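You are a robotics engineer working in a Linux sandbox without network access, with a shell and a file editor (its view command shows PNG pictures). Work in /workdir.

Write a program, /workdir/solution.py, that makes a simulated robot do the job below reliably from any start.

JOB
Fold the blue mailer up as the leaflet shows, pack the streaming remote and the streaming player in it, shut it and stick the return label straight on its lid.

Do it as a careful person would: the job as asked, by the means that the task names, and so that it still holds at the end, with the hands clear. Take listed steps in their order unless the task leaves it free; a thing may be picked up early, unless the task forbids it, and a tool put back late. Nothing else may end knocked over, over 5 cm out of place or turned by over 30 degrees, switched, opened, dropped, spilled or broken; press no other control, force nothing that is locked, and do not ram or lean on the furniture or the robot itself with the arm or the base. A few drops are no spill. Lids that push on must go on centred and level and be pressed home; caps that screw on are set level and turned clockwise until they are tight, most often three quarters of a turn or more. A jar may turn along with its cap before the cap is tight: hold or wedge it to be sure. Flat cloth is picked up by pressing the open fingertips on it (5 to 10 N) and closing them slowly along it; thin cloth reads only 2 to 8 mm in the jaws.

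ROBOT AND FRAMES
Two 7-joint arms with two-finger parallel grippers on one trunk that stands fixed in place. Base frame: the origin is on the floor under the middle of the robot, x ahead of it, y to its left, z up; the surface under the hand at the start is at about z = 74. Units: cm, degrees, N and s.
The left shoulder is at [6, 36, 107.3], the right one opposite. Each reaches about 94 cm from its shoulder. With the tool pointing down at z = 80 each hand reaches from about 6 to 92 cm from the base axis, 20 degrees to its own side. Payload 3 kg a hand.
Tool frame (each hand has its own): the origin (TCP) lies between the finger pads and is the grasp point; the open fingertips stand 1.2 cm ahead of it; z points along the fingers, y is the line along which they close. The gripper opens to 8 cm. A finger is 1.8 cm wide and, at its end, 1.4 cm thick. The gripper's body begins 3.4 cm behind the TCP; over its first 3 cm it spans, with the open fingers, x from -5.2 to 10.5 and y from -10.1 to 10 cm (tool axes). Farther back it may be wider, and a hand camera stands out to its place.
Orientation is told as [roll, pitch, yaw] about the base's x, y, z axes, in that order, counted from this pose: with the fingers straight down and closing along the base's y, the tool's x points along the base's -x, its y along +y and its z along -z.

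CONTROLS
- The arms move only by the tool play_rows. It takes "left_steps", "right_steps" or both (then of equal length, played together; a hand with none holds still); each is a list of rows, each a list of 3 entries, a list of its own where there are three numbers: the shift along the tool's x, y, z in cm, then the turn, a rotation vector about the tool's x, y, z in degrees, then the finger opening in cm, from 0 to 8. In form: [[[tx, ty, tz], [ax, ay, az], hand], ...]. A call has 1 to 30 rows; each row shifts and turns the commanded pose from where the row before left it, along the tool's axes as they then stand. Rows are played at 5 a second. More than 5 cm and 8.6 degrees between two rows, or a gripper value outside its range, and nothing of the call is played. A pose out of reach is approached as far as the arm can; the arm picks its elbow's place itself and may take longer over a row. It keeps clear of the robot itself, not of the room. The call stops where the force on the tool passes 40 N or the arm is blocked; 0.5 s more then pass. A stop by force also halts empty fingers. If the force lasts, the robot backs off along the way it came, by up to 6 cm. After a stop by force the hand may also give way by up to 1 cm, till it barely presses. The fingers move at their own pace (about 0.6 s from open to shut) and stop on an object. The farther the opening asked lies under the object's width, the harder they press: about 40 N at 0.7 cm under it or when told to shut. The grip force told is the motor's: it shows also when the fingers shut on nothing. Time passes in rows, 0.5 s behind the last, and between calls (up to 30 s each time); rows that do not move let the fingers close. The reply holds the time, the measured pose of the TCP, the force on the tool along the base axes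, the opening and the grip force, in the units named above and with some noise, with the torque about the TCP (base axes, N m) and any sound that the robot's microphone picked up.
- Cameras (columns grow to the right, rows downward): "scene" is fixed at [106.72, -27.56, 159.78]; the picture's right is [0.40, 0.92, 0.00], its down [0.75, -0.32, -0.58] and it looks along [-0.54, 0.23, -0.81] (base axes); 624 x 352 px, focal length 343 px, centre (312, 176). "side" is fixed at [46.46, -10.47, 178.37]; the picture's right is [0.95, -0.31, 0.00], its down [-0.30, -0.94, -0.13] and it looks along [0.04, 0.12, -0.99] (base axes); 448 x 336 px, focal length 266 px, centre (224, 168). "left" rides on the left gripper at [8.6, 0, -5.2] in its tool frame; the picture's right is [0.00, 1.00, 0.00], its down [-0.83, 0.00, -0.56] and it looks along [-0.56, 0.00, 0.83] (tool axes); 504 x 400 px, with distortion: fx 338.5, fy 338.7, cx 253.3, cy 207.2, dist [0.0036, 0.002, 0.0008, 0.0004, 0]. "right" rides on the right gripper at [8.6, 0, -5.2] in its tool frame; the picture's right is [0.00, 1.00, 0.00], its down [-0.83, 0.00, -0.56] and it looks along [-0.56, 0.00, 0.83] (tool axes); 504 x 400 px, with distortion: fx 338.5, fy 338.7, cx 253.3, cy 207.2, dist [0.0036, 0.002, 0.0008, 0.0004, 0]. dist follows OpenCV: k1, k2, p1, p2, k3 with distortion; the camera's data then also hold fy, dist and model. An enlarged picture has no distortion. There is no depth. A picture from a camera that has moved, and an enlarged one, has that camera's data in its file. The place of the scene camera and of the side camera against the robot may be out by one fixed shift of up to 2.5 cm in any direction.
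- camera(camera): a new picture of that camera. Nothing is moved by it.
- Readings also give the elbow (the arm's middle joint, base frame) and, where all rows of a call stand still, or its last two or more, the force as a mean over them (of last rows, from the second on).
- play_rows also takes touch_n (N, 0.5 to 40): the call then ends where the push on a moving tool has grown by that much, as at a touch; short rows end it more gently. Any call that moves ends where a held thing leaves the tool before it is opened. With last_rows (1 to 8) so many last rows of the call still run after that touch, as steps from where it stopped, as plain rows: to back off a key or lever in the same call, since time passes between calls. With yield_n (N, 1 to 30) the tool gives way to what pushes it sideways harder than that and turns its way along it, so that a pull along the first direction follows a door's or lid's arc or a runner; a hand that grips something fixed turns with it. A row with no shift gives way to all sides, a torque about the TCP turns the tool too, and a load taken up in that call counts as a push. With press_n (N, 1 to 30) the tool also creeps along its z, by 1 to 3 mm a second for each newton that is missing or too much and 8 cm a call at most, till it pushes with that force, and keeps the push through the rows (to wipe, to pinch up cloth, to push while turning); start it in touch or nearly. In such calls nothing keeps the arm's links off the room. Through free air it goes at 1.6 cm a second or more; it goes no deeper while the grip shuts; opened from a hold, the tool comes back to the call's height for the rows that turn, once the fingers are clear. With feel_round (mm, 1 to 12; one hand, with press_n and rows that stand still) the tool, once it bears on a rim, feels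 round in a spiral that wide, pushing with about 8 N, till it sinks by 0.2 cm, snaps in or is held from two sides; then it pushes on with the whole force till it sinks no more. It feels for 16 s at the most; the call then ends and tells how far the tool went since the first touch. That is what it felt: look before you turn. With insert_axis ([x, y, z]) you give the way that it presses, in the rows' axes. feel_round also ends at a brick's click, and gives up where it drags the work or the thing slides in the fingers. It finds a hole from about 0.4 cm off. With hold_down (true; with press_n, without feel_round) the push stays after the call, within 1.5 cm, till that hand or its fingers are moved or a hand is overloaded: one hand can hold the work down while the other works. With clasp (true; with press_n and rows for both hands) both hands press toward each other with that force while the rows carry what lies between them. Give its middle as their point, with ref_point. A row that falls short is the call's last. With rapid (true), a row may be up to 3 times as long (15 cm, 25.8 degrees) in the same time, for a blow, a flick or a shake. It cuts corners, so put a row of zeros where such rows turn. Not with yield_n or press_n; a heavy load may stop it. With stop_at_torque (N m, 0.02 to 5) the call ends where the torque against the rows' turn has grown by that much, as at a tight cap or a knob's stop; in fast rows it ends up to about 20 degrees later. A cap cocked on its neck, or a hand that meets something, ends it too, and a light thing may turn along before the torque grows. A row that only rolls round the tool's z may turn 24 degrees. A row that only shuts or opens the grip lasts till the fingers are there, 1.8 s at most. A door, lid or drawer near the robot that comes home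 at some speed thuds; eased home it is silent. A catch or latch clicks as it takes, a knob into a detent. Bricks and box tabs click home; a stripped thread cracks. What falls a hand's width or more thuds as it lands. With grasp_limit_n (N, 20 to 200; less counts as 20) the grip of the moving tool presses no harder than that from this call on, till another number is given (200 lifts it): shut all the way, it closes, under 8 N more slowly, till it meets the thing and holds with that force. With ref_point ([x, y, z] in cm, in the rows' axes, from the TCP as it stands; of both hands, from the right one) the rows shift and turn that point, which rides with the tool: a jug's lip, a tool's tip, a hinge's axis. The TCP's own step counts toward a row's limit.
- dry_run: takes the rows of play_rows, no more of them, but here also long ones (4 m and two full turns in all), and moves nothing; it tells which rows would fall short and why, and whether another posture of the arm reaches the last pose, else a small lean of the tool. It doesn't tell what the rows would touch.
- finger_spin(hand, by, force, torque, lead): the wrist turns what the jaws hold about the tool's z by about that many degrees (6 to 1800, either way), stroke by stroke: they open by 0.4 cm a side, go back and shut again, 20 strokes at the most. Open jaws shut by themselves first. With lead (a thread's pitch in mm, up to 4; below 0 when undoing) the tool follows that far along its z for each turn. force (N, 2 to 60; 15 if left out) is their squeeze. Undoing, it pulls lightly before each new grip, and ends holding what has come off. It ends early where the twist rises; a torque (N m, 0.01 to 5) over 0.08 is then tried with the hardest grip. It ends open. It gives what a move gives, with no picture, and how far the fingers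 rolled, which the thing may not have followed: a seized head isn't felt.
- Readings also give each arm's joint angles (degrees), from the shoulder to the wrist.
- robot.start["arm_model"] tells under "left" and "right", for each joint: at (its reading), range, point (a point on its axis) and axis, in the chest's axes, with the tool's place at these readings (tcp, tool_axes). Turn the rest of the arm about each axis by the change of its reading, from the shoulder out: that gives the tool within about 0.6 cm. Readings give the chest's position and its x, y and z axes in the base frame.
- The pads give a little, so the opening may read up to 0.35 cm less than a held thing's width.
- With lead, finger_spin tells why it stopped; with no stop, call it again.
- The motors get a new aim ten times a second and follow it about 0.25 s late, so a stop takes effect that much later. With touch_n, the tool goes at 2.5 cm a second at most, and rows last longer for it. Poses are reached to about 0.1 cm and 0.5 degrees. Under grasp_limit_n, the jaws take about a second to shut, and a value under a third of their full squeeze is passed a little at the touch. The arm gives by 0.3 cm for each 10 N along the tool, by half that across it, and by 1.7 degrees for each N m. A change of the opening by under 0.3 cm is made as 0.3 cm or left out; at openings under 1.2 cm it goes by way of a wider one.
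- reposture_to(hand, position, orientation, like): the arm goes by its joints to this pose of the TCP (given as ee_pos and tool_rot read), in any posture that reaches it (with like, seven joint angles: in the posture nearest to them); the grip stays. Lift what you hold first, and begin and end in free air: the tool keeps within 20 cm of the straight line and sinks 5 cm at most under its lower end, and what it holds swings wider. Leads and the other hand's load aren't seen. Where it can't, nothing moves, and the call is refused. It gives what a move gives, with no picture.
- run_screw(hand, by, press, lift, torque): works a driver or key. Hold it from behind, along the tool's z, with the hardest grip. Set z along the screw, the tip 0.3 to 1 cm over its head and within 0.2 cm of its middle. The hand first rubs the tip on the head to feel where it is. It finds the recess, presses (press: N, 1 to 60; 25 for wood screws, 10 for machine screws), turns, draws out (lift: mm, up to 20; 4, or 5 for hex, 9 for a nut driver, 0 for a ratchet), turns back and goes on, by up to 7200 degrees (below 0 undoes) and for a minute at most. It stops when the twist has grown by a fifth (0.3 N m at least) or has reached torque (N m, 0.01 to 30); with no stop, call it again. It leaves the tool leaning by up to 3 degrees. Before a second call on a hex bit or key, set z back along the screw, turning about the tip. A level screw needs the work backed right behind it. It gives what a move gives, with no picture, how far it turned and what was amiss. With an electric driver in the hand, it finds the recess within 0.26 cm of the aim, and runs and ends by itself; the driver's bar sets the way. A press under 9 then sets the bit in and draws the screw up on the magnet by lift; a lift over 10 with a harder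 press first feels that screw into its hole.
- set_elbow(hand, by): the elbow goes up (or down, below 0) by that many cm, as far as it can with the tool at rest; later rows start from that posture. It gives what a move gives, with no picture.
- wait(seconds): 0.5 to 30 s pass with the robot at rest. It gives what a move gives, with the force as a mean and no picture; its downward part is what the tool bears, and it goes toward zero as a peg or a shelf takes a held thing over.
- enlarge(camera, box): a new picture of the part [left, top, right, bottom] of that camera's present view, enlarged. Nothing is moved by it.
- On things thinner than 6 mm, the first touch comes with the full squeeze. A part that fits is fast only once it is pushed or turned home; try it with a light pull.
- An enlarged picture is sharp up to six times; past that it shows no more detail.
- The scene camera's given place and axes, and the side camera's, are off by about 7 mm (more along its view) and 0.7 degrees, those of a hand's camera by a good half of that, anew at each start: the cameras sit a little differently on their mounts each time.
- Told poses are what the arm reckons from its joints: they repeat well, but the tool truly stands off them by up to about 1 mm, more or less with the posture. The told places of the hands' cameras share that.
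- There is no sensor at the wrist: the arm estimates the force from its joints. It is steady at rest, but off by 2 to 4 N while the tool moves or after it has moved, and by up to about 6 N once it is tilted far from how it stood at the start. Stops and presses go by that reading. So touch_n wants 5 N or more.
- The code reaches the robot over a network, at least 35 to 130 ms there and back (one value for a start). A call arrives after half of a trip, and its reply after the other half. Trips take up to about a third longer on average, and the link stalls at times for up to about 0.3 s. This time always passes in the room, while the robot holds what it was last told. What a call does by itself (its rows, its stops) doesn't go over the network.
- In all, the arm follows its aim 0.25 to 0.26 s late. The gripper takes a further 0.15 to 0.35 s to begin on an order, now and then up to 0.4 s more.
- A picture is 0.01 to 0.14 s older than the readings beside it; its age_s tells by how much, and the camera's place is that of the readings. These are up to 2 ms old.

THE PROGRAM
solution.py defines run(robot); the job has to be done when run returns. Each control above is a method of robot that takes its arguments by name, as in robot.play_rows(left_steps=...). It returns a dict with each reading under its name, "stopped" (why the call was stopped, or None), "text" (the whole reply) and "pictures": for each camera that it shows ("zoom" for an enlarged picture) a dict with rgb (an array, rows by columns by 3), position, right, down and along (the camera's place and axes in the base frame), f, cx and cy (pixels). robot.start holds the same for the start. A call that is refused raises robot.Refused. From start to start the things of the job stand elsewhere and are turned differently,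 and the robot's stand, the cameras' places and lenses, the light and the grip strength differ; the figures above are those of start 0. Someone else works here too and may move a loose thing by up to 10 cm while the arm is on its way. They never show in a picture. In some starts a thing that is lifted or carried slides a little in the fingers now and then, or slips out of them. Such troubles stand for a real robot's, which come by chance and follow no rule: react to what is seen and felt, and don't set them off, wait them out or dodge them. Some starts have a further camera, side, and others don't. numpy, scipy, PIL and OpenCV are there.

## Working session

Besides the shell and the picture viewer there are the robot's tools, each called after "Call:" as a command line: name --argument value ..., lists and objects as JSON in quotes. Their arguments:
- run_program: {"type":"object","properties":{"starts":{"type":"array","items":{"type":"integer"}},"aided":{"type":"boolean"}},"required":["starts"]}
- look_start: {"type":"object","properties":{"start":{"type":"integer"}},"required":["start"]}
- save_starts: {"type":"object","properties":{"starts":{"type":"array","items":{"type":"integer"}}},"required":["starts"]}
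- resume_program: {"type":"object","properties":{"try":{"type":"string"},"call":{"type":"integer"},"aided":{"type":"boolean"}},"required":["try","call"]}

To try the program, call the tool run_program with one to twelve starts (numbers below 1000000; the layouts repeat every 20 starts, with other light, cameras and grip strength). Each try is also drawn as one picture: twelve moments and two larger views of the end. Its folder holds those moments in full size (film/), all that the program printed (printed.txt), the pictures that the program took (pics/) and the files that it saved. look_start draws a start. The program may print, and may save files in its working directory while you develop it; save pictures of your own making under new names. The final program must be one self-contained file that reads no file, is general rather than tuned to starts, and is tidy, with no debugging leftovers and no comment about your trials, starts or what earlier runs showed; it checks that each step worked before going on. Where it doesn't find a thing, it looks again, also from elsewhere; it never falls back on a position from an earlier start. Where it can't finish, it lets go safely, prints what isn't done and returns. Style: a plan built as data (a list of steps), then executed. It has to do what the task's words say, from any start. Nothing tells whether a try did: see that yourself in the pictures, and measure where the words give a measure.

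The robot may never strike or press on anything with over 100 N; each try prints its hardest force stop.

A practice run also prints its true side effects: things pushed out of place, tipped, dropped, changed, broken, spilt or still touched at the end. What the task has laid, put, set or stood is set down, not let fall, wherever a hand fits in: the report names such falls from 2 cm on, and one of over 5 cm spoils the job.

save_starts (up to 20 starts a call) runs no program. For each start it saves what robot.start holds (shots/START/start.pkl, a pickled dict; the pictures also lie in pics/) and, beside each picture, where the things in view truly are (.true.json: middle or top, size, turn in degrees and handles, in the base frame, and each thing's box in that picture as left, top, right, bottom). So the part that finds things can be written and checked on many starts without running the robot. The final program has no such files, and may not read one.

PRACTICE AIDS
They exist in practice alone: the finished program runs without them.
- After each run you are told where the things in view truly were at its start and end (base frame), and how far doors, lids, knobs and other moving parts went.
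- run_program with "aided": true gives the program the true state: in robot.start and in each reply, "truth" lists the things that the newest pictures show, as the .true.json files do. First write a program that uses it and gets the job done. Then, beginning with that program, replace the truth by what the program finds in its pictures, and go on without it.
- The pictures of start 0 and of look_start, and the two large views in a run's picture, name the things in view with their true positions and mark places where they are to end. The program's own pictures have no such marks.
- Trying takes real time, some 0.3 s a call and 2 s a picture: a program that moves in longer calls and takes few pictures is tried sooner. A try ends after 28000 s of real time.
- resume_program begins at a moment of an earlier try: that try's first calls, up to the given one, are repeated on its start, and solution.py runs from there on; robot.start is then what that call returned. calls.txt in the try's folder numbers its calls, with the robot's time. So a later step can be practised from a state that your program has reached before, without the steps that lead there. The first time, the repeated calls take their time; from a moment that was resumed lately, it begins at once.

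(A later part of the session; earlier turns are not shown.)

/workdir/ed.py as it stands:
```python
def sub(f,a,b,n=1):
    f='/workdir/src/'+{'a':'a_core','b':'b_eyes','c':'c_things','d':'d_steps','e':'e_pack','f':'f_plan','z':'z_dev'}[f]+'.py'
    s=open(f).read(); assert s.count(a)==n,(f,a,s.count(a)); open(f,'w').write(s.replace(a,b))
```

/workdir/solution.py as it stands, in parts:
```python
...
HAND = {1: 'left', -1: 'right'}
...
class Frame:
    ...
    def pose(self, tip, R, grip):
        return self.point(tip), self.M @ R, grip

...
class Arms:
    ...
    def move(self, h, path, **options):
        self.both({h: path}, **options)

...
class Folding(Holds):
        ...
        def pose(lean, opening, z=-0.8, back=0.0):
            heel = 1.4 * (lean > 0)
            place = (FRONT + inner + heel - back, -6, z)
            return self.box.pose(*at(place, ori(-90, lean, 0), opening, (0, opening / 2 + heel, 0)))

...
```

Call:
resume_program --try "107_start1816" --call 283 --aided true

```text
start 1816: the program ran to its end; ended at 811 s after 74 calls; force stops 0; side effects: none; picture: runs/109_start1816/film.png
truly, at the start (base frame, cm): blue mailer middle [46.4, -9.3, 74.1], turned -82.0 degrees; streaming remote middle [42.2, 25.8, 74.8], turned 11.0 degrees; blue mailer inside top [46.8, -9.3, 74.3], turned -82.0 degrees; streaming player middle [54.9, 20.8, 74.8], turned 103.0 degrees; return label middle [44.9, -43.5, 81.5], turned -88.0 degrees; blue mailer left inner wall middle [43.8, 9.3, 74.1], turned to 0.0 degrees (shut 90.0, open 0.0); blue mailer left wall top middle [44.3, 6.1, 74.1], turned to 0.0 degrees (shut 90.0, open 0.0); blue mailer left back ear middle [53.0, 3.0, 74.1], turned to 0.0 degrees (shut 90.0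, open 0.0); blue mailer left outer wall middle [44.7, 2.9, 74.1], turned to -0.0 degrees (shut 90.0, open 0.0); blue mailer left lid wing middle [61.4, 3.2, 74.1], turned to 0.0 degrees (shut 90.0, open 0.0); label feeder middle [49.0, -43.4, 77.7], turned -88.0 degrees; blue mailer left front ear middle [36.7, 0.8, 74.1], turned to -0.0 degrees (shut 90.0, open 0.0); blue mailer back wall middle [54.7, -8.2, 74.1], turned to -0.0 degrees (shut 90.0, open 0.0); blue mailer right inner wall middle [48.9, -28.0, 74.1], turned to 0.0 degrees (shut 90.0, open 0.0); blue mailer lid middle [62.8, -7.1, 74.1], turned to -0.0 degrees (shut 90.0, open 0.0); blue mailer right wall top middle [48.5, -24.8, 74.1], turned to 0.0 degrees (shut 90.0, open 0.0)
truly, at the end (base frame, cm): blue mailer middle [55.1, 0.2, 74.1], turned -87.0 degrees; streaming remote middle [37.5, 48.3, 74.8], turned 0.0 degrees; blue mailer inside top [55.5, 0.3, 74.3], turned -87.0 degrees; streaming player middle [49.1, 44.2, 74.8], turned 103.0 degrees; return label middle [44.9, -43.5, 81.5], turned -88.0 degrees; label feeder middle [49.0, -43.4, 77.7], turned -88.0 degrees; blue mailer left lid wing middle [60.6, 10.9, 85.3], turned to 0.0 degrees (shut 90.0, open 0.0); blue mailer right lid wing middle [61.7, -9.8, 85.3], turned to -0.0 degrees (shut 90.0, open 0.0); teal t-shirt middle [73.0, 43.3, 78.1], its own corners (two of the hem, then the upper outer ends) [[79.4, 43.3, 74.6], [73.3, 43.1, 74.6], [69.5, 52.7, 74.6], [78.0, 35.2, 74.6]], the middle of its top edge [65.4, 46.2, 75.1], 18% lying open; blue mailer left inner wall middle [54.1, 19.0, 74.3], turned to 0.4 degrees (shut 90.0, open 0.0); blue mailer tuck flap middle [61.9, 0.6, 93.1], turned to -1.2 degrees (shut 90.0, open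 0.0); blue mailer right wall top middle [55.5, -8.8, 80.1], turned to 77.4 degrees (shut 90.0, open 0.0); blue mailer left wall top middle [54.2, 15.8, 74.2], turned to 0.5 degrees (shut 90.0, open 0.0); blue mailer left front ear middle [51.5, 9.1, 77.0], turned to 89.6 degrees (shut 90.0, open 0.0); network plug middle [66.6, -53.8, 74.6], turned 90.0 degrees; blue mailer right front ear middle [52.4, -8.9, 77.0], turned to 89.5 degrees (shut 90.0, open 0.0)
truly, parts that move: blue mailer left inner wall turns from 90 (shut) to 0 (open) degrees: 0 at the start, 0 to 0.4 on the way, 0.4 at the end; blue mailer left wall top turns from 90 (shut) to 0 (open) degrees: 0 at the start, 0 to 0.5 on the way, 0.5 at the end; blue mailer left back ear turns from 90 (shut) to 0 (open) degrees: 0 at the start, 0 to 86.5 on the way, 86.4 at the end; blue mailer left outer wall turns from 90 (shut) to 0 (open) degrees: -0 at the start, -0 to 0.8 on the way, 0.7 at the end; blue mailer left lid wing turns from 90 (shut) to 0 (open) degrees: 0 at the start, 0 to 0 on the way, 0 at the end; blue mailer left front ear turns from 90 (shut) to 0 (open) degrees: -0 at the start, -0 to 89.8 on the way, 89.6 at the end; blue mailer back wall turns from 90 (shut) to 0 (open) degrees: -0 at the start, -0 to 87.4 on the way, 87.4 at the end; blue mailer right inner wall turns from 90 (shut) to 0 (open) degrees: 0 at the start, 0 to 121.6 on the way, 101.7 at the end
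The mailer is folded, packed, shut and labelled.
```

```bash
cd /workdir && d=$(ls -d runs/* | tail -1); echo $d; cut -c1-175 $d/loud.txt | sed 's/ RFE=.*//' | awk 'NR>=10' | grep -E "lock_right|heard|leant|look@|STOP|PRINT|latch:11(06|07|1[0-9])" | head -40; grep -c "latch:" $d/loud.txt
```

```text
runs/109_start1816
  STOP@292 roll_inner:1091 stopped in row 12 (right hand): the held thing left the tool; the commanded pose is now the measured one
   [lock_right:1132 @294] l:[ 2.4  5.6 19.1] F[ 1 -2 -2] g0.26 | (55.18 0.30 4.4) tilt3 B=70 lid=37 RO=90 RT=41 RI=97
  STOP@295 latch:1101 stopped in row 10 (right hand): the held thing left the tool; the commanded pose is now the measured one
  STOP@297 latch:1104 stopped in row 3 (right hand): the held thing left the tool; the commanded pose is now the measured one
   [latch:1107 @304] r:[-1.5 -9.   2.1] F[-2 -7 14] g0.92 | (54.90 0.30 3.1) B=82 lid=22 RO=90 RT=65 RI=115
   [latch:1107 @310] r:[-1.5 -9.   2. ] F[-1 -5 15] g0.92 | (54.90 0.30 3.1) B=82 lid=22 RO=90 RT=70 RI=111
   [latch:1113 @312] r:[-1.6 -8.5  2.1] F[ 3 -4  5] g2.21 | (54.90 0.40 3.1) B=82 lid=22 RO=90 RT=67 RI=101
   [latch:1107 @317] r:[-1.5 -9.   2. ] F[-2 -5 16] g0.92 | (55.00 0.30 3.1) B=82 lid=22 RO=90 RT=72 RI=108
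   [latch:1107 @323] r:[-1.5 -9.   2. ] F[-5 -2 16] g0.92 | (54.96 0.30 2.9) B=82 lid=21 RO=90 RT=74 RI=106
   [latch:1113 @325] r:[-1.6 -8.5  2. ] F[ 3 -4  5] g2.24 | (54.90 0.40 3.1) F=86 B=82 lid=21 RO=90 RT=69 RI=98
   [latch:1107 @330] r:[-1.5 -9.   2. ] F[-2 -5 16] g0.92 | (55.00 0.30 3.1) F=86 B=82 lid=21 RO=90 RT=73 RI=107
   [latch:1107 @336] r:[-1.5 -9.   2. ] F[-6 -5 20] g0.92 | (55.00 0.30 3.1) F=86 B=82 lid=21 RO=90 RT=76 RI=105
   [latch:1113 @338] r:[-1.6 -8.6  1.9] F[ 0 -6  4] g2.21 | (54.97 0.40 3.2) F=86 B=83 lid=21 RO=90 RT=74 RI=105
  >>@343 latch:1107 heard: click, click
   [latch:1107 @343] r:[-1.5 -9.1  1.9] F[-1 -5 14] g0.92 | (55.17 0.30 3.2) F=86 B=83 lid=21 RO=90 RT=80 RI=100
   [lock_right:1134 @345] l:[10.9  5.6 18.4] F[-3 -3  2] g0.26 | (55.11 0.25 2.8) B=84 lid=-19 tuck=8 RO=90 RT=79 RI=102
  look@357 m0 (55.02 0.24 3.2) F=90 B=87 lid=-2 RO=90 RT=80 RI=100
PRINT The mailer is folded, packed, shut and labelled.
53
```

```bash
cd /workdir && ls && wc -l src/*.py && grep -n "def latch" -A75 src/*.py | head -130
```

```text
__pycache__
e.py
e1.py
ed.py
f1.py
f2.py
f3
fake.py
final_v1.py
final_v2.py
fp.py
geo.py
hc.py
ik.py
jl.py
k1.py
k2.py
k3.py
k4.py
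kin.py
lab.py
lg
lg2
lib0.py
lo
mk
mk.sh
mont.py
ov.py
ov2.py
p.py
pics
rect.py
reg.py
reg_new.txt
reg_old.txt
runs
s1.py
s2.py
s3.py
shots
sil.py
solution.py
src
src_old_aided
src_pre_rewrite
src_v1
start0
t.py
t1.py
t2.py
truth.py
v
v1.py
v2.py
v3.py
w.py
w1.py
w2.py
w3.py
  234 src/a_core.py
  206 src/b_eyes.py
  148 src/c_things.py
  644 src/d_steps.py
  150 src/e_pack.py
  120 src/f_plan.py
   93 src/z_dev.py
 1595 total
src/d_steps.py:505:    def latch(self, s):
src/d_steps.py-506-        """Squeeze the double wall and rock the hand, which walks the tabs over the floor into their slots."""
src/d_steps.py-507-        arms, h, misses = self.arms, HAND[s], 0
src/d_steps.py-508-
src/d_steps.py-509-        def pose(z, gap, lean, opening=None):
src/d_steps.py-510-            tip, R, _ = at((-1.6, SIDE_FOLD + 0.15, z), rot(Y, -8) @ ori(0, lean, 90), gap, (0, gap / 2, 0))
src/d_steps.py-511-            return self.on_side(s, tip, R, gap if opening is None else opening)
src/d_steps.py-512-
src/d_steps.py-513-        arms.move(h, [pose(3.4, 4, 6)] + [pose(1.9, gap, 0) for gap in (4, 3.4, 2.8, 2.2)], step=0.4)
src/d_steps.py-514-        for lean in (0, 6, 12, 16, 8) + (0, 6, 13, 6) * 14:
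src/d_steps.py-515-            width = min(arms.width(h), 2.4)
src/d_steps.py-516-            arms.move(h, pose(1.9, max(width - 0.35, DOUBLE), lean, max(width - 0.8, 0)), turn=2, rest=2)
src/d_steps.py-517-            if lean == 0 and arms.width(h) < DOUBLE + 0.08:
src/d_steps.py-518-                if arms.clicks < 2:
src/d_steps.py-519-                    arms.play({h: pose(1.4, DOUBLE, -4, 0)}, step=0.1, rest=2, touch_n=20)
src/d_steps.py-520-                    arms.move(h, pose(1.9, DOUBLE, 0, 0), step=0.2, rest=1)
src/d_steps.py-521-                if self.clicked_home(s):
src/d_steps.py-522-                    return
src/d_steps.py-523-                misses += 1
src/d_steps.py-524-                if misses % 2 == 0:                                     # an ear is holding the wall up: free it
src/d_steps.py-525-                    arms.move(h, [pose(1.9, gap, 0) for gap in (1.6, 2.2)], rest=2)
src/d_steps.py-526-        arms.move(h, [pose(1.9, gap, 0) for gap in range(2, 9)] + [pose(5, 8, 10), pose(9, 8, 10)], step=0.6)
src/d_steps.py-527-        raise Trouble('the tabs have not clicked home')
src/d_steps.py-528-
src/d_steps.py-529-    def clicked_home(self, s):
src/d_steps.py-530-        """Whether both tabs of the side being worked were heard; if so, its creases count as fast from now on."""
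src/d_steps.py-531-        if self.arms.clicks >= 2:
src/d_steps.py-532-            self.locked.update({(name, s): angle for name, angle in LOCKED.items()})
src/d_steps.py-533-            if self.is_locked(-s):
src/d_steps.py-534-                self.locked.update(front=90.0, back=90.0)
src/d_steps.py-535-        return self.is_locked(s)
src/d_steps.py-536-
src/d_steps.py-537-    def lock_right(self):
src/d_steps.py-538-        """The left hand holds the back wall upright by the tuck flap, while the right one locks its side."""
src/d_steps.py-539-        if self.clicked_home(-1):
src/d_steps.py-540-            return
src/d_steps.py-541-        self.pinch_tuck(1, (5.4, 3.0, 25))
src/d_steps.py-542-        lid = float(np.clip(self.state['lid'] - 6, 0, 17))              # a lid that is bent forward has to be led farther
src/d_steps.py-543-        self.roll_inner(-1, lambda n: {'left': self.bend_lid(1, (93, 16, 7), n)})
src/d_steps.py-544-        self.arms.move('left', self.bend_lid(1, (90, lid, 3)), rest=1)
src/d_steps.py-545-        self.latch(-1)
src/d_steps.py-546-        self.arms.move('left', self.bend_lid(1, (90, -26, 10)), rest=1)
src/d_steps.py-547-        self.unpinch('left')
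src/d_steps.py-548-        self.park('left')
src/d_steps.py-549-        self.unpinch('right', 3.5, 6)
src/d_steps.py-550-
src/d_steps.py-551-    def lock_left(self):
src/d_steps.py-552-        if self.clicked_home(1):
src/d_steps.py-553-            return
src/d_steps.py-554-        self.hold_rim(-1, SIDE_TOP, 15)
src/d_steps.py-555-        self.roll_inner(1)
src/d_steps.py-556-        self.latch(1)
src/d_steps.py-557-        self.let_up('right')
src/d_steps.py-558-        self.park('right')
src/d_steps.py-559-        self.unpinch('left', 3.5, 6)
src/d_steps.py-560-
src/d_steps.py-561-    def fold_wing(self, s):
src/d_steps.py-562-        """Turn the lid's wing in with the shut fingers, pushing near the lid's hinge."""
src/d_steps.py-563-        arms, h, lid = self.arms, HAND[s], rot(Y, -self.state['lid'])
src/d_steps.py-564-
src/d_steps.py-565-        def pose(angle, radius, yaw, off=0.0):
src/d_steps.py-566-            (c, n), R = cs(angle), rot(Z, yaw) @ ori(-90, 55, 90)
src/d_steps.py-567-            normal = vec(c, n, 0)
src/d_steps.py-568-            off += 0.15 + np.abs(normal @ R[:, :2]) @ (FINGER, 1.4)
src/d_steps.py-569-            return self.on_side(s, vec(BACK, 8.2, RIM) + lid @ (vec(-n, c, 0) * radius + off * normal + 4.5 * Z), lid @ R, 0.0)
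src/d_steps.py-570-
src/d_steps.py-571-        self.hold_rim(-s, CORNER, 25)
src/d_steps.py-572-        arms.travel(h, pose(0, 7.5, 0, 1.0), self.clear)
src/d_steps.py-573-        arms.move(h, pose(0, 3.4, 0, 1.0), step=1.0)
src/d_steps.py-574-        knots = (0, 3.4, 0), (60, 3.9, 10), (100, 3.9, 15), (140, 3.7, 25), (185, 3.5, 30)
src/d_steps.py-575-        arms.move(h, [pose(*r) for r in through(*knots, pitch=(4, 1, 5))], rest=1)
src/d_steps.py-576-        arms.move(h, [pose(*r) for r in through((185, 3.5, 30, 0), (100, 3.9, 15, 0), (70, 3.9, 10, 0.5), (70, 3.9, 10, 4), pitch=(8, 1, 5, 1))])
src/d_steps.py-577-        self.park(h)
src/d_steps.py-578-        self.let_up(HAND[-s])
src/d_steps.py-579-
src/d_steps.py-580-    def crease_tuck(self):
```

```bash
cd /workdir && cat mk && cat ed.py
```

```text
#!/usr/bin/env python3
"mk [final] [last=N] [loud=a,b] [from=RUNDIR:STEP[@CALL],...] [exp=e.py]"
import sys,glob,pickle,base64,py_compile
o=dict(a.split('=') for a in sys.argv[1:] if '=' in a)
s=''.join(open(f).read() for f in sorted(glob.glob('/workdir/src/[a-f]_*.py')))
if 'final' not in sys.argv:
    res=[]
    for item in filter(None,o.get('from','').split(',')):
        r,k=item.split(':'); k,_,n=k.partition('@'); d,=glob.glob(f'/workdir/runs/{r}*'); S=pickle.load(open(d+'/snap.pkl','rb'))[int(k)]; S['job'].setdefault('end',60)
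        if n:
            C=pickle.load(open(d+'/calls.pkl','rb')); S['n']=n=int(n); S['job']['state']=C['look',n][5]; S['job']['locked']=C['look',n][6]; S['reply']={a:b for a,b in C[max(m for m in C if isinstance(m,int) and m<=n)][2].items() if a!='truth'}
        res.append((int(k),S)); print('resume',d.split('/')[-1],'call',S['n'],'t',S['reply']['t'])
    res=res and base64.b64encode(pickle.dumps(res)).decode()
    s+=open('/workdir/src/z_dev.py').read()+(open(o['exp']).read() if 'exp' in o else '')+f"RESUME={res!r}\nLAST={o.get('last',99)}\nLOUD=[{o.get('loud','')}]\n"
open('/workdir/solution.py','w').write(s); py_compile.compile('/workdir/solution.py',doraise=True)
def sub(f,a,b,n=1):
    f='/workdir/src/'+{'a':'a_core','b':'b_eyes','c':'c_things','d':'d_steps','e':'e_pack','f':'f_plan','z':'z_dev'}[f]+'.py'
    s=open(f).read(); assert s.count(a)==n,(f,a,s.count(a)); open(f,'w').write(s.replace(a,b))
```

```bash
cd /workdir && python3 - <<'E'
from ed import sub
sub('d', "arms, h, misses = self.arms, HAND[s], 0", "arms, h = self.arms, HAND[s]")
sub('d', """                misses += 1
                if misses % 2 == 0:                                     # an ear is holding the wall up: free it
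                    arms.move(h, [pose(1.9, gap, 0) for gap in (1.6, 2.2)], rest=2)
""", "")
E
./mk final && cp solution.py final_v3.py && diff final_v2.py final_v3.py; grep -nE "RESUME|LAST|LOUD|truth|pickle|open\(|imwrite|save" solution.py; wc -l solution.py
```

```text
366c366,367
<             areas.append(cv2.morphologyEx(wrong, cv2.MORPH_OPEN, np.ones((int(0.9 * scale),) * 2, np.uint8)).sum() / scale ** 2)
---
>             wrong = cv2.morphologyEx(wrong, cv2.MORPH_OPEN, np.ones((int(0.9 * scale),) * 2, np.uint8)) / scale ** 2
>             areas.append(wrong[shape > 0].sum() + min(wrong[shape == 0].sum(), 15))       # the leaflet's print may adjoin it
1018c1019
<         """Turn the ear in with the shut fingers."""
---
>         """Turn the ear far in with the shut fingers: one that springs back over the side crease wedges the side wall."""
1029,1030c1030,1031
<         arms.move(h, [pose(*r) for r in through((-75, 2.2), (145, 2.2), pitch=(5, 1))], rest=1)
<         arms.move(h, [pose(*r) for r in through((145, 2.2), (70, 2.2), (50, 4), (50, 8), pitch=(8, 1))])
---
>         arms.move(h, [pose(*r) for r in through((-75, 2.2), (164, 2.2), pitch=(5, 1))], rest=1)
>         arms.move(h, [pose(*r) for r in through((164, 2.2), (80, 2.2), (60, 4), (60, 8), pitch=(8, 1))])
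1101c1102
<         for lean in (0, 6, 12, 16, 8) + (0, 6, 13, 6) * 10:
---
>         for lean in (0, 6, 12, 16, 8) + (0, 6, 13, 6) * 14:
1390c1391
<     return {('back ear', s): (85, 50, 130), ('front ear', s): (76, 50, 130)}
---
>     return {('back ear', s): (85, 50, 130), ('front ear', s): (85, 62, 130)}
1499 solution.py
```

Call:
run_program --starts '[2209,2317,2416,2503,2604,2705,2806,2911,3013,3114,3219]'

```text
start 2209: the program ran to its end; ended at 1420 s after 613 calls; force stops 0; side effects: none; picture: runs/110_start2209/film.png
truly, at the start (base frame, cm): blue mailer middle [47.2, -4.2, 74.1], turned -74.0 degrees; streaming remote middle [53.3, 32.3, 74.8], turned -76.0 degrees; blue mailer inside top [47.6, -4.1, 74.3], turned -74.0 degrees; streaming player middle [66.3, 29.8, 74.8], turned 176.0 degrees; return label middle [52.6, -38.7, 81.5], turned -112.0 degrees; blue mailer right back ear middle [58.2, -12.9, 74.1], turned to 0.0 degrees (shut 90.0, open 0.0); blue mailer right lid wing middle [66.0, -9.6, 74.1], turned to 0.0 degrees (shut 90.0, open 0.0); blue mailer right inner wall middle [52.3, -22.3, 74.1], turned to 0.0 degrees (shut 90.0, open 0.0); blue mailer right wall top middle [51.4, -19.2, 74.1], turned to 0.0 degrees (shut 90.0, open 0.0); blue mailer right outer wall middle [50.5, -16.0, 74.1], turned to -0.0 degrees (shut 90.0, open 0.0); blue mailer left lid wing middle [60.3, 10.3, 74.1], turned to 0.0 degrees (shut 90.0, open 0.0); label feeder middle [56.4, -40.3, 77.7], turned -112.0 degrees; teal t-shirt middle [77.9, 48.3, 78.1], its own corners (two of the hem, then the upper outer ends) [[84.4, 48.3, 74.6], [78.3, 48.1, 74.6], [74.5, 57.7, 74.6], [83.0, 40.2, 74.6]], the middle of its top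 edge [70.4, 51.2, 75.1], 18% lying open; blue mailer left back ear middle [52.0, 9.0, 74.1], turned to 0.0 degrees (shut 90.0, open 0.0); blue mailer back wall middle [55.2, -1.9, 74.1], turned to -0.0 degrees (shut 90.0, open 0.0); blue mailer lid middle [63.1, 0.3, 74.1], turned to -0.0 degrees (shut 90.0, open 0.0)
truly, at the end (base frame, cm): blue mailer middle [55.5, -0.5, 74.1], turned -90.0 degrees; streaming remote middle [55.1, -0.4, 75.1], turned 0.0 degrees; blue mailer inside top [55.9, -0.5, 74.3], turned -90.0 degrees; streaming player middle [55.4, -0.1, 76.7], turned -180.0 degrees; return label middle [55.4, -2.7, 80.0], turned -89.0 degrees; label feeder middle [56.3, -40.3, 77.7], turned -112.0 degrees; blue mailer right wall top middle [55.5, -9.6, 80.0], turned to 93.5 degrees (shut 90.0, open 0.0); blue mailer left wall top middle [55.5, 8.5, 80.1], turned to 84.6 degrees (shut 90.0, open 0.0); blue mailer right outer wall middle [55.5, -9.9, 77.1], turned to 89.5 degrees (shut 90.0, open 0.0); blue mailer right front ear middle [52.5, -9.6, 77.0], turned to 89.5 degrees (shut 90.0, open 0.0); blue mailer right lid wing middle [55.6, -8.6, 77.7], turned to 93.0 degrees (shut 90.0, open 0.0); blue mailer right inner wall middle [55.5, -9.2, 77.1], turned to 85.8 degrees (shut 90.0, open 0.0); blue mailer left outer wall middle [55.5, 8.8, 77.1], turned to 89.6 degrees (shut 90.0, open 0.0); blue mailer left front ear middle [52.4, 8.5, 77.0], turned to 89.5 degrees (shut 90.0, open 0.0); network plug middle [71.6, -48.8, 74.6], turned 90.0 degrees
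truly, parts that move: blue mailer right back ear turns from 90 (shut) to 0 (open) degrees: 0 at the start, -1.2 to 168.4 on the way, 89.5 at the end; blue mailer right lid wing turns from 90 (shut) to 0 (open) degrees: 0 at the start, -5.2 to 172 on the way, 93 at the end; blue mailer right inner wall turns from 90 (shut) to 0 (open) degrees: 0 at the start, 0 to 110.7 on the way, 85.8 at the end; blue mailer right wall top turns from 90 (shut) to 0 (open) degrees: 0 at the start, 0 to 99.4 on the way, 93.5 at the end; blue mailer right outer wall turns from 90 (shut) to 0 (open) degrees: -0 at the start, -0 to 94.1 on the way, 89.5 at the end; blue mailer left lid wing turns from 90 (shut) to 0 (open) degrees: 0 at the start, 0 to 172 on the way, 91.5 at the end; blue mailer left back ear turns from 90 (shut) to 0 (open) degrees: 0 at the start, -3.7 to 163.7 on the way, 89.5 at the end; blue mailer back wall turns from 90 (shut) to 0 (open) degrees: -0 at the start, -0.6 to 137.8 on the way, 91 at the end
pack the player: the player is not in the fingers
The mailer is folded, packed, shut and labelled.

start 2317: the program ran to its end; ended at 1445 s after 621 calls; force stops 3, the hardest at 44 N; side effects: none; picture: runs/110_start2317/film.png
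truly, at the start (base frame, cm): blue mailer middle [43.7, -13.6, 74.2], turned -36.0 degrees; streaming remote middle [38.3, 25.6, 74.8], turned -79.0 degrees; blue mailer inside top [43.9, -13.2, 74.3], turned -36.0 degrees; streaming player middle [52.9, 30.4, 74.8], turned 9.0 degrees; return label middle [42.5, -34.2, 81.5], turned -107.0 degrees; blue mailer right inner wall middle [59.0, -24.5, 74.2], turned to 0.0 degrees (shut 90.0, open 0.0); blue mailer right wall top middle [56.4, -22.6, 74.2], turned to 0.0 degrees (shut 90.0, open 0.0); blue mailer right outer wall middle [53.7, -20.7, 74.2], turned to -0.0 degrees (shut 90.0, open 0.0); label feeder middle [46.4, -35.4, 77.7], turned -107.0 degrees; blue mailer right front ear middle [48.1, -26.9, 74.2], turned to -0.0 degrees (shut 90.0, open 0.0); blue mailer right back ear middle [57.7, -13.5, 74.2], turned to -0.0 degrees (shut 90.0, open 0.0); blue mailer tuck flap middle [57.8, 6.3, 74.1], turned to 0.0 degrees (shut 90.0, open 0.0); blue mailer left lid wing middle [44.9, 6.0, 74.2], turned to 0.0 degrees (shut 90.0, open 0.0); blue mailer right lid wing middle [61.8, -6.1, 74.2], turned to -0.0 degrees (shut 90.0, open 0.0); blue mailer lid middle [53.3, -0.1, 74.2], turned to 0.0 degrees (shut 90.0, open 0.0); blue mailer front wall middle [38.8, -20.3, 74.2], turned to 0.0 degrees (shut 90.0, open 0.0)
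truly, at the end (base frame, cm): blue mailer middle [53.0, 4.8, 74.1], turned -89.0 degrees; streaming remote middle [53.0, 5.0, 75.1], turned 0.0 degrees; blue mailer inside top [53.4, 4.8, 74.3], turned -89.0 degrees; streaming player middle [53.1, 5.5, 76.7], turned 0.0 degrees; return label middle [52.9, 2.7, 80.0], turned -88.0 degrees; bottom letter boxes door middle [59.7, -65.6, 107.0], turned to 0.0 degrees (shut 0.0, open 105.0); label feeder middle [46.4, -35.4, 77.7], turned -107.0 degrees; blue mailer left wall top middle [53.0, 13.8, 80.0], turned to 90.9 degrees (shut 90.0, open 0.0); teal t-shirt middle [67.9, 48.3, 78.1], its own corners (two of the hem, then the upper outer ends) [[74.4, 48.3, 74.6], [68.3, 48.1, 74.6], [64.5, 57.7, 74.6], [73.0, 40.2, 74.6]], the middle of its top edge [60.4, 51.2, 75.1], 18% lying open; network plug middle [61.6, -48.8, 74.6], turned 90.0 degrees; blue mailer left outer wall middle [53.0, 14.1, 77.1], turned to 89.5 degrees (shut 90.0, open 0.0); blue mailer left front ear middle [49.9, 13.8, 77.0], turned to 89.5 degrees (shut 90.0, open 0.0); blue mailer left lid wing middle [53.1, 12.9, 77.7], turned to 92.8 degrees (shut 90.0, open 0.0); blue mailer left inner wall middle [53.0, 13.4, 77.1], turned to 88.4 degrees (shut 90.0, open 0.0); blue mailer left back ear middle [55.9, 13.8, 76.9], turned to 89.5 degrees (shut 90.0, open 0.0); network plug middle [61.6, -53.2, 74.6], turned 90.0 degrees
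truly, parts that move: blue mailer right inner wall turns from 90 (shut) to 0 (open) degrees: 0 at the start, 0 to 110.8 on the way, 97.4 at the end; blue mailer right wall top turns from 90 (shut) to 0 (open) degrees: 0 at the start, 0 to 98.3 on the way, 81.8 at the end; blue mailer right outer wall turns from 90 (shut) to 0 (open) degrees: -0 at the start, -0 to 93.2 on the way, 89.6 at the end; blue mailer right front ear turns from 90 (shut) to 0 (open) degrees: -0 at the start, -34 to 166.4 on the way, 89.5 at the end; blue mailer right back ear turns from 90 (shut) to 0 (open) degrees: -0 at the start, -1.2 to 165.9 on the way, 89.5 at the end; blue mailer tuck flap turns from 90 (shut) to 0 (open) degrees: 0 at the start, -1.1 to 121.1 on the way, 88.1 at the end; blue mailer left lid wing turns from 90 (shut) to 0 (open) degrees: 0 at the start, 0 to 172 on the way, 92.8 at the end; blue mailer right lid wing turns from 90 (shut) to 0 (open) degrees: -0 at the start, -6 to 172 on the way, 92.2 at the end
The mailer is folded, packed, shut and labelled.

start 2416: the program ran to its end; ended at 1342 s after 572 calls; force stops 0; side effects: none; picture: runs/110_start2416/film.png
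truly, at the start (base frame, cm): blue mailer middle [46.4, -9.3, 74.1], turned -82.0 degrees; streaming remote middle [42.2, 25.8, 74.8], turned 11.0 degrees; blue mailer inside top [46.8, -9.3, 74.3], turned -82.0 degrees; streaming player middle [54.9, 20.8, 74.8], turned 103.0 degrees; return label middle [44.9, -43.5, 81.5], turned -88.0 degrees; blue mailer left inner wall middle [43.8, 9.3, 74.1], turned to 0.0 degrees (shut 90.0, open 0.0); blue mailer left wall top middle [44.3, 6.1, 74.1], turned to 0.0 degrees (shut 90.0, open 0.0); blue mailer left back ear middle [53.0, 3.0, 74.1], turned to 0.0 degrees (shut 90.0, open 0.0); blue mailer left lid wing middle [61.4, 3.2, 74.1], turned to 0.0 degrees (shut 90.0, open 0.0); blue mailer left outer wall middle [44.7, 2.9, 74.1], turned to -0.0 degrees (shut 90.0, open 0.0); blue mailer right inner wall middle [48.9, -28.0, 74.1], turned to 0.0 degrees (shut 90.0, open 0.0); blue mailer right wall top middle [48.5, -24.8, 74.1], turned to 0.0 degrees (shut 90.0, open 0.0); blue mailer right outer wall middle [48.0, -21.5, 74.1], turned to -0.0 degrees (shut 90.0, open 0.0); label feeder middle [49.0, -43.4, 77.7], turned -88.0 degrees; blue mailer right back ear middle [56.0, -19.5, 74.1], turned to 0.0 degrees (shut 90.0, open 0.0); blue mailer right front ear middle [39.8, -21.7, 74.1], turned to -0.0 degrees (shut 90.0, open 0.0)
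truly, at the end (base frame, cm): blue mailer middle [54.7, 1.1, 74.1], turned -92.0 degrees; streaming remote middle [54.5, 1.6, 75.1], turned -2.0 degrees; blue mailer inside top [55.1, 1.1, 74.3], turned -92.0 degrees; streaming player middle [54.6, 1.4, 76.7], turned 178.0 degrees; return label middle [54.8, -0.7, 80.0], turned -91.0 degrees; label feeder middle [48.9, -43.4, 77.7], turned -88.0 degrees; bottom letter boxes door middle [64.7, -70.6, 107.0], turned to 0.0 degrees (shut 0.0, open 105.0); teal t-shirt middle [73.0, 43.3, 78.1], its own corners (two of the hem, then the upper outer ends) [[79.4, 43.3, 74.6], [73.3, 43.1, 74.6], [69.5, 52.7, 74.6], [78.0, 35.2, 74.6]], the middle of its top edge [65.4, 46.2, 75.1], 18% lying open; blue mailer left wall top middle [54.9, 10.1, 80.0], turned to 92.7 degrees (shut 90.0, open 0.0); blue mailer right wall top middle [54.4, -7.9, 80.1], turned to 88.0 degrees (shut 90.0, open 0.0); blue mailer left outer wall middle [54.9, 10.5, 77.1], turned to 89.5 degrees (shut 90.0, open 0.0); blue mailer left front ear middle [51.9, 10.2, 77.0], turned to 89.5 degrees (shut 90.0, open 0.0); blue mailer left lid wing middle [55.0, 9.2, 77.7], turned to 92.3 degrees (shut 90.0, open 0.0); blue mailer left inner wall middle [54.9, 9.8, 77.1], turned to 86.6 degrees (shut 90.0, open 0.0); network plug middle [66.6, -53.8, 74.6], turned 90.0 degrees; blue mailer left back ear middle [57.9, 10.1, 76.9], turned to 89.5 degrees (shut 90.0, open 0.0)
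truly, parts that move: blue mailer left inner wall turns from 90 (shut) to 0 (open) degrees: 0 at the start, 0 to 106.3 on the way, 86.6 at the end; blue mailer left wall top turns from 90 (shut) to 0 (open) degrees: 0 at the start, -0.2 to 99.5 on the way, 92.7 at the end; blue mailer left back ear turns from 90 (shut) to 0 (open) degrees: 0 at the start, -4.4 to 161.3 on the way, 89.5 at the end; blue mailer left lid wing turns from 90 (shut) to 0 (open) degrees: 0 at the start, 0 to 172 on the way, 92.3 at the end; blue mailer left outer wall turns from 90 (shut) to 0 (open) degrees: -0 at the start, -0 to 90.5 on the way, 89.5 at the end; blue mailer right inner wall turns from 90 (shut) to 0 (open) degrees: 0 at the start, 0 to 109.2 on the way, 91.3 at the end; blue mailer right wall top turns from 90 (shut) to 0 (open) degrees: 0 at the start, 0 to 98.7 on the way, 88 at the end; blue mailer right outer wall turns from 90 (shut) to 0 (open) degrees: -0 at the start, -0 to 93.7 on the way, 89.5 at the end
The mailer is folded, packed, shut and labelled.

start 2503: the program ran to its end; ended at 1429 s after 633 calls; force stops 1, the hardest at 40 N; side effects: none; picture: runs/110_start2503/film.png
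truly, at the start (base frame, cm): blue mailer middle [55.6, 0.8, 74.1], turned -84.0 degrees; streaming remote middle [54.1, 37.5, 74.8], turned 101.0 degrees; blue mailer inside top [56.0, 0.9, 74.3], turned -84.0 degrees; streaming player middle [68.0, 29.6, 74.8], turned 149.0 degrees; return label middle [56.8, -30.2, 81.5], turned -67.0 degrees; blue mailer right wall top middle [57.3, -14.7, 74.1], turned to 0.0 degrees (shut 90.0, open 0.0); blue mailer right outer wall middle [57.0, -11.4, 74.1], turned to -0.0 degrees (shut 90.0, open 0.0); blue mailer right inner wall middle [57.7, -17.9, 74.1], turned to 0.0 degrees (shut 90.0, open 0.0); label feeder middle [60.5, -28.6, 77.7], turned -67.0 degrees; blue mailer right front ear middle [48.7, -11.4, 74.1], turned to -0.0 degrees (shut 90.0, open 0.0); blue mailer right back ear middle [65.0, -9.6, 74.1], turned to 0.0 degrees (shut 90.0, open 0.0); blue mailer left inner wall middle [53.5, 19.5, 74.1], turned to 0.0 degrees (shut 90.0, open 0.0); blue mailer left wall top middle [53.9, 16.3, 74.1], turned to 0.0 degrees (shut 90.0, open 0.0); blue mailer left back ear middle [62.5, 13.0, 74.1], turned to 0.0 degrees (shut 90.0, open 0.0); blue mailer front wall middle [47.3, -0.1, 74.1], turned to 0.0 degrees (shut 90.0, open 0.0); blue mailer back wall middle [63.9, 1.8, 74.1], turned to -0.0 degrees (shut 90.0, open 0.0)
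truly, at the end (base frame, cm): blue mailer middle [55.5, 11.2, 74.1], turned -90.0 degrees; streaming remote middle [55.2, 11.7, 75.1], turned 180.0 degrees; blue mailer inside top [55.9, 11.2, 74.3], turned -90.0 degrees; streaming player middle [55.4, 11.6, 76.7], turned -180.0 degrees; return label middle [55.9, 9.2, 80.0], turned -91.0 degrees; bottom letter boxes door middle [74.7, -60.6, 107.0], turned to 0.0 degrees (shut 0.0, open 105.0); blue mailer left wall top middle [55.5, 20.2, 80.0], turned to 91.5 degrees (shut 90.0, open 0.0); label feeder middle [60.5, -28.6, 77.7], turned -67.0 degrees; blue mailer left front ear middle [52.5, 20.2, 77.0], turned to 89.5 degrees (shut 90.0, open 0.0); blue mailer left outer wall middle [55.5, 20.6, 77.1], turned to 89.5 degrees (shut 90.0, open 0.0); blue mailer left lid wing middle [55.6, 19.3, 77.7], turned to 93.2 degrees (shut 90.0, open 0.0); blue mailer left inner wall middle [55.5, 19.8, 77.1], turned to 87.8 degrees (shut 90.0, open 0.0); blue mailer left back ear middle [58.5, 20.2, 76.9], turned to 89.5 degrees (shut 90.0, open 0.0); blue mailer lid middle [55.6, 11.2, 79.8], turned to 91.5 degrees (shut 90.0, open 0.0); blue mailer front wall middle [50.1, 11.2, 77.1], turned to 89.4 degrees (shut 90.0, open 0.0); blue mailer tuck flap middle [50.4, 11.2, 77.0], turned to 88.1 degrees (shut 90.0, open 0.0)
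truly, parts that move: blue mailer right wall top turns from 90 (shut) to 0 (open) degrees: 0 at the start, 0 to 96.6 on the way, 84.5 at the end; blue mailer right outer wall turns from 90 (shut) to 0 (open) degrees: -0 at the start, -0 to 93.6 on the way, 89.6 at the end; blue mailer right inner wall turns from 90 (shut) to 0 (open) degrees: 0 at the start, 0 to 111.7 on the way, 94.8 at the end; blue mailer right front ear turns from 90 (shut) to 0 (open) degrees: -0 at the start, -31.6 to 166.8 on the way, 89.5 at the end; blue mailer right back ear turns from 90 (shut) to 0 (open) degrees: 0 at the start, -1.2 to 166.4 on the way, 89.5 at the end; blue mailer left inner wall turns from 90 (shut) to 0 (open) degrees: 0 at the start, 0 to 107.6 on the way, 87.8 at the end; blue mailer left wall top turns from 90 (shut) to 0 (open) degrees: 0 at the start, -0.2 to 99.5 on the way, 91.5 at the end; blue mailer left back ear turns from 90 (shut) to 0 (open) degrees: 0 at the start, -4.6 to 163.2 on the way, 89.5 at the end
pack the player: the player is not in the fingers
The mailer is folded, packed, shut and labelled.

start 2604: the program ran to its end; ended at 1362 s after 601 calls; force stops 1, the hardest at 40 N; side effects: none; picture: runs/110_start2604/film.png
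truly, at the start (base frame, cm): blue mailer middle [58.1, -12.5, 74.1], turned -106.0 degrees; streaming remote middle [57.1, 28.4, 74.8], turned 11.0 degrees; blue mailer inside top [58.5, -12.7, 74.3], turned -106.0 degrees; streaming player middle [66.8, 21.1, 74.8], turned -173.0 degrees; return label middle [61.5, -36.7, 81.5], turned -116.0 degrees; blue mailer right front ear middle [47.1, -21.2, 74.1], turned to -0.0 degrees (shut 90.0, open 0.0); blue mailer right wall top middle [53.8, -27.5, 74.1], turned to 0.0 degrees (shut 90.0, open 0.0); blue mailer right inner wall middle [52.9, -30.6, 74.1], turned to 0.0 degrees (shut 90.0, open 0.0); blue mailer right outer wall middle [54.7, -24.4, 74.1], turned to -0.0 degrees (shut 90.0, open 0.0); blue mailer right back ear middle [62.9, -25.7, 74.1], turned to 0.0 degrees (shut 90.0, open 0.0); blue mailer left front ear middle [53.3, 0.6, 74.1], turned to -0.0 degrees (shut 90.0, open 0.0); blue mailer front wall middle [50.1, -10.3, 74.1], turned to 0.0 degrees (shut 90.0, open 0.0); label feeder middle [65.1, -38.5, 77.7], turned -116.0 degrees; blue mailer left inner wall middle [63.2, 5.5, 74.1], turned to 0.0 degrees (shut 90.0, open 0.0); blue mailer left wall top middle [62.4, 2.4, 74.1], turned to 0.0 degrees (shut 90.0, open 0.0); blue mailer left outer wall middle [61.5, -0.7, 74.1], turned to -0.0 degrees (shut 90.0, open 0.0)
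truly, at the end (base frame, cm): blue mailer middle [55.5, 2.0, 74.1], turned -90.0 degrees; streaming remote middle [55.5, 2.8, 75.1], turned 0.0 degrees; streaming player middle [55.5, 2.5, 76.7], turned -180.0 degrees; return label middle [55.5, -0.5, 80.0], turned -89.0 degrees; label feeder middle [65.1, -38.5, 77.7], turned -116.0 degrees; blue mailer left wall top middle [55.5, 11.0, 80.0], turned to 93.6 degrees (shut 90.0, open 0.0); blue mailer left outer wall middle [55.5, 11.4, 77.1], turned to 89.5 degrees (shut 90.0, open 0.0); blue mailer left front ear middle [52.4, 11.0, 77.0], turned to 89.5 degrees (shut 90.0, open 0.0); blue mailer left lid wing middle [55.6, 10.1, 77.7], turned to 92.4 degrees (shut 90.0, open 0.0); blue mailer right wall top middle [55.5, -7.0, 80.1], turned to 86.6 degrees (shut 90.0, open 0.0); blue mailer left inner wall middle [55.5, 10.6, 77.1], turned to 85.7 degrees (shut 90.0, open 0.0); blue mailer left back ear middle [58.4, 11.0, 76.9], turned to 89.5 degrees (shut 90.0, open 0.0)
truly, parts that move: blue mailer right front ear turns from 90 (shut) to 0 (open) degrees: -0 at the start, -38 to 169.1 on the way, 89.5 at the end; blue mailer right wall top turns from 90 (shut) to 0 (open) degrees: 0 at the start, 0 to 98.8 on the way, 86.6 at the end; blue mailer right inner wall turns from 90 (shut) to 0 (open) degrees: 0 at the start, 0 to 110.8 on the way, 92.7 at the end; blue mailer right outer wall turns from 90 (shut) to 0 (open) degrees: -0 at the start, -0 to 93.5 on the way, 89.5 at the end; blue mailer right back ear turns from 90 (shut) to 0 (open) degrees: 0 at the start, -1.3 to 166.4 on the way, 89.5 at the end; blue mailer left front ear turns from 90 (shut) to 0 (open) degrees: -0 at the start, -38 to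 164.8 on the way, 89.5 at the end; blue mailer front wall turns from 90 (shut) to 0 (open) degrees: 0 at the start, 0 to 153.5 on the way, 89.4 at the end; blue mailer left inner wall turns from 90 (shut) to 0 (open) degrees: 0 at the start, 0 to 107.6 on the way, 85.7 at the end
The mailer is folded, packed, shut and labelled.

start 2705: the program ran to its end; ended at 1414 s after 615 calls; force stops 1, the hardest at 40 N; side effects: none; picture: runs/110_start2705/film.png
truly, at the start (base frame, cm): blue mailer middle [57.1, 1.3, 74.1], turned -107.0 degrees; streaming remote middle [55.5, 28.3, 74.8], turned 64.0 degrees; blue mailer inside top [57.5, 1.2, 74.3], turned -107.0 degrees; streaming player middle [68.0, 27.9, 74.8], turned 154.0 degrees; return label middle [60.6, -35.7, 81.5], turned -55.0 degrees; label feeder middle [63.9, -33.4, 77.7], turned -55.0 degrees; blue mailer right inner wall middle [51.6, -16.7, 74.1], turned to 0.0 degrees (shut 90.0, open 0.0); blue mailer right wall top middle [52.5, -13.6, 74.1], turned to 0.0 degrees (shut 90.0, open 0.0); blue mailer right back ear middle [61.6, -12.0, 74.1], turned to 0.0 degrees (shut 90.0, open 0.0); blue mailer right outer wall middle [53.5, -10.5, 74.1], turned to -0.0 degrees (shut 90.0, open 0.0); blue mailer right lid wing middle [69.9, -13.5, 74.1], turned to 0.0 degrees (shut 90.0, open 0.0); blue mailer right front ear middle [45.9, -7.2, 74.1], turned to -0.0 degrees (shut 90.0, open 0.0); blue mailer left front ear middle [52.6, 14.6, 74.1], turned to -0.0 degrees (shut 90.0, open 0.0); blue mailer left wall top middle [61.7, 16.2, 74.1], turned to 0.0 degrees (shut 90.0, open 0.0); blue mailer left outer wall middle [60.7, 13.1, 74.1], turned to -0.0 degrees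 (shut 90.0, open 0.0); blue mailer left inner wall middle [62.6, 19.3, 74.1], turned to 0.0 degrees (shut 90.0, open 0.0)
truly, at the end (base frame, cm): blue mailer middle [56.0, 6.8, 74.1], turned -90.0 degrees; streaming remote middle [55.7, 7.3, 75.1], turned 0.0 degrees; blue mailer inside top [56.4, 6.8, 74.3], turned -90.0 degrees; streaming player middle [56.0, 7.1, 76.7], turned 180.0 degrees; return label middle [56.0, 5.1, 80.0], turned -90.0 degrees; bottom letter boxes door middle [74.7, -60.6, 107.0], turned to 0.0 degrees (shut 0.0, open 105.0); label feeder middle [63.9, -33.4, 77.7], turned -55.0 degrees; blue mailer left wall top middle [56.0, 15.9, 80.1], turned to 86.2 degrees (shut 90.0, open 0.0); blue mailer left front ear middle [52.9, 15.8, 77.0], turned to 89.5 degrees (shut 90.0, open 0.0); blue mailer left outer wall middle [56.0, 16.2, 77.1], turned to 89.5 degrees (shut 90.0, open 0.0); blue mailer left lid wing middle [56.1, 14.9, 77.7], turned to 92.9 degrees (shut 90.0, open 0.0); blue mailer left inner wall middle [56.0, 15.5, 77.2], turned to 93.1 degrees (shut 90.0, open 0.0); blue mailer left back ear middle [58.9, 15.9, 76.9], turned to 89.5 degrees (shut 90.0, open 0.0); blue mailer lid middle [56.1, 6.8, 79.8], turned to 91.5 degrees (shut 90.0, open 0.0)
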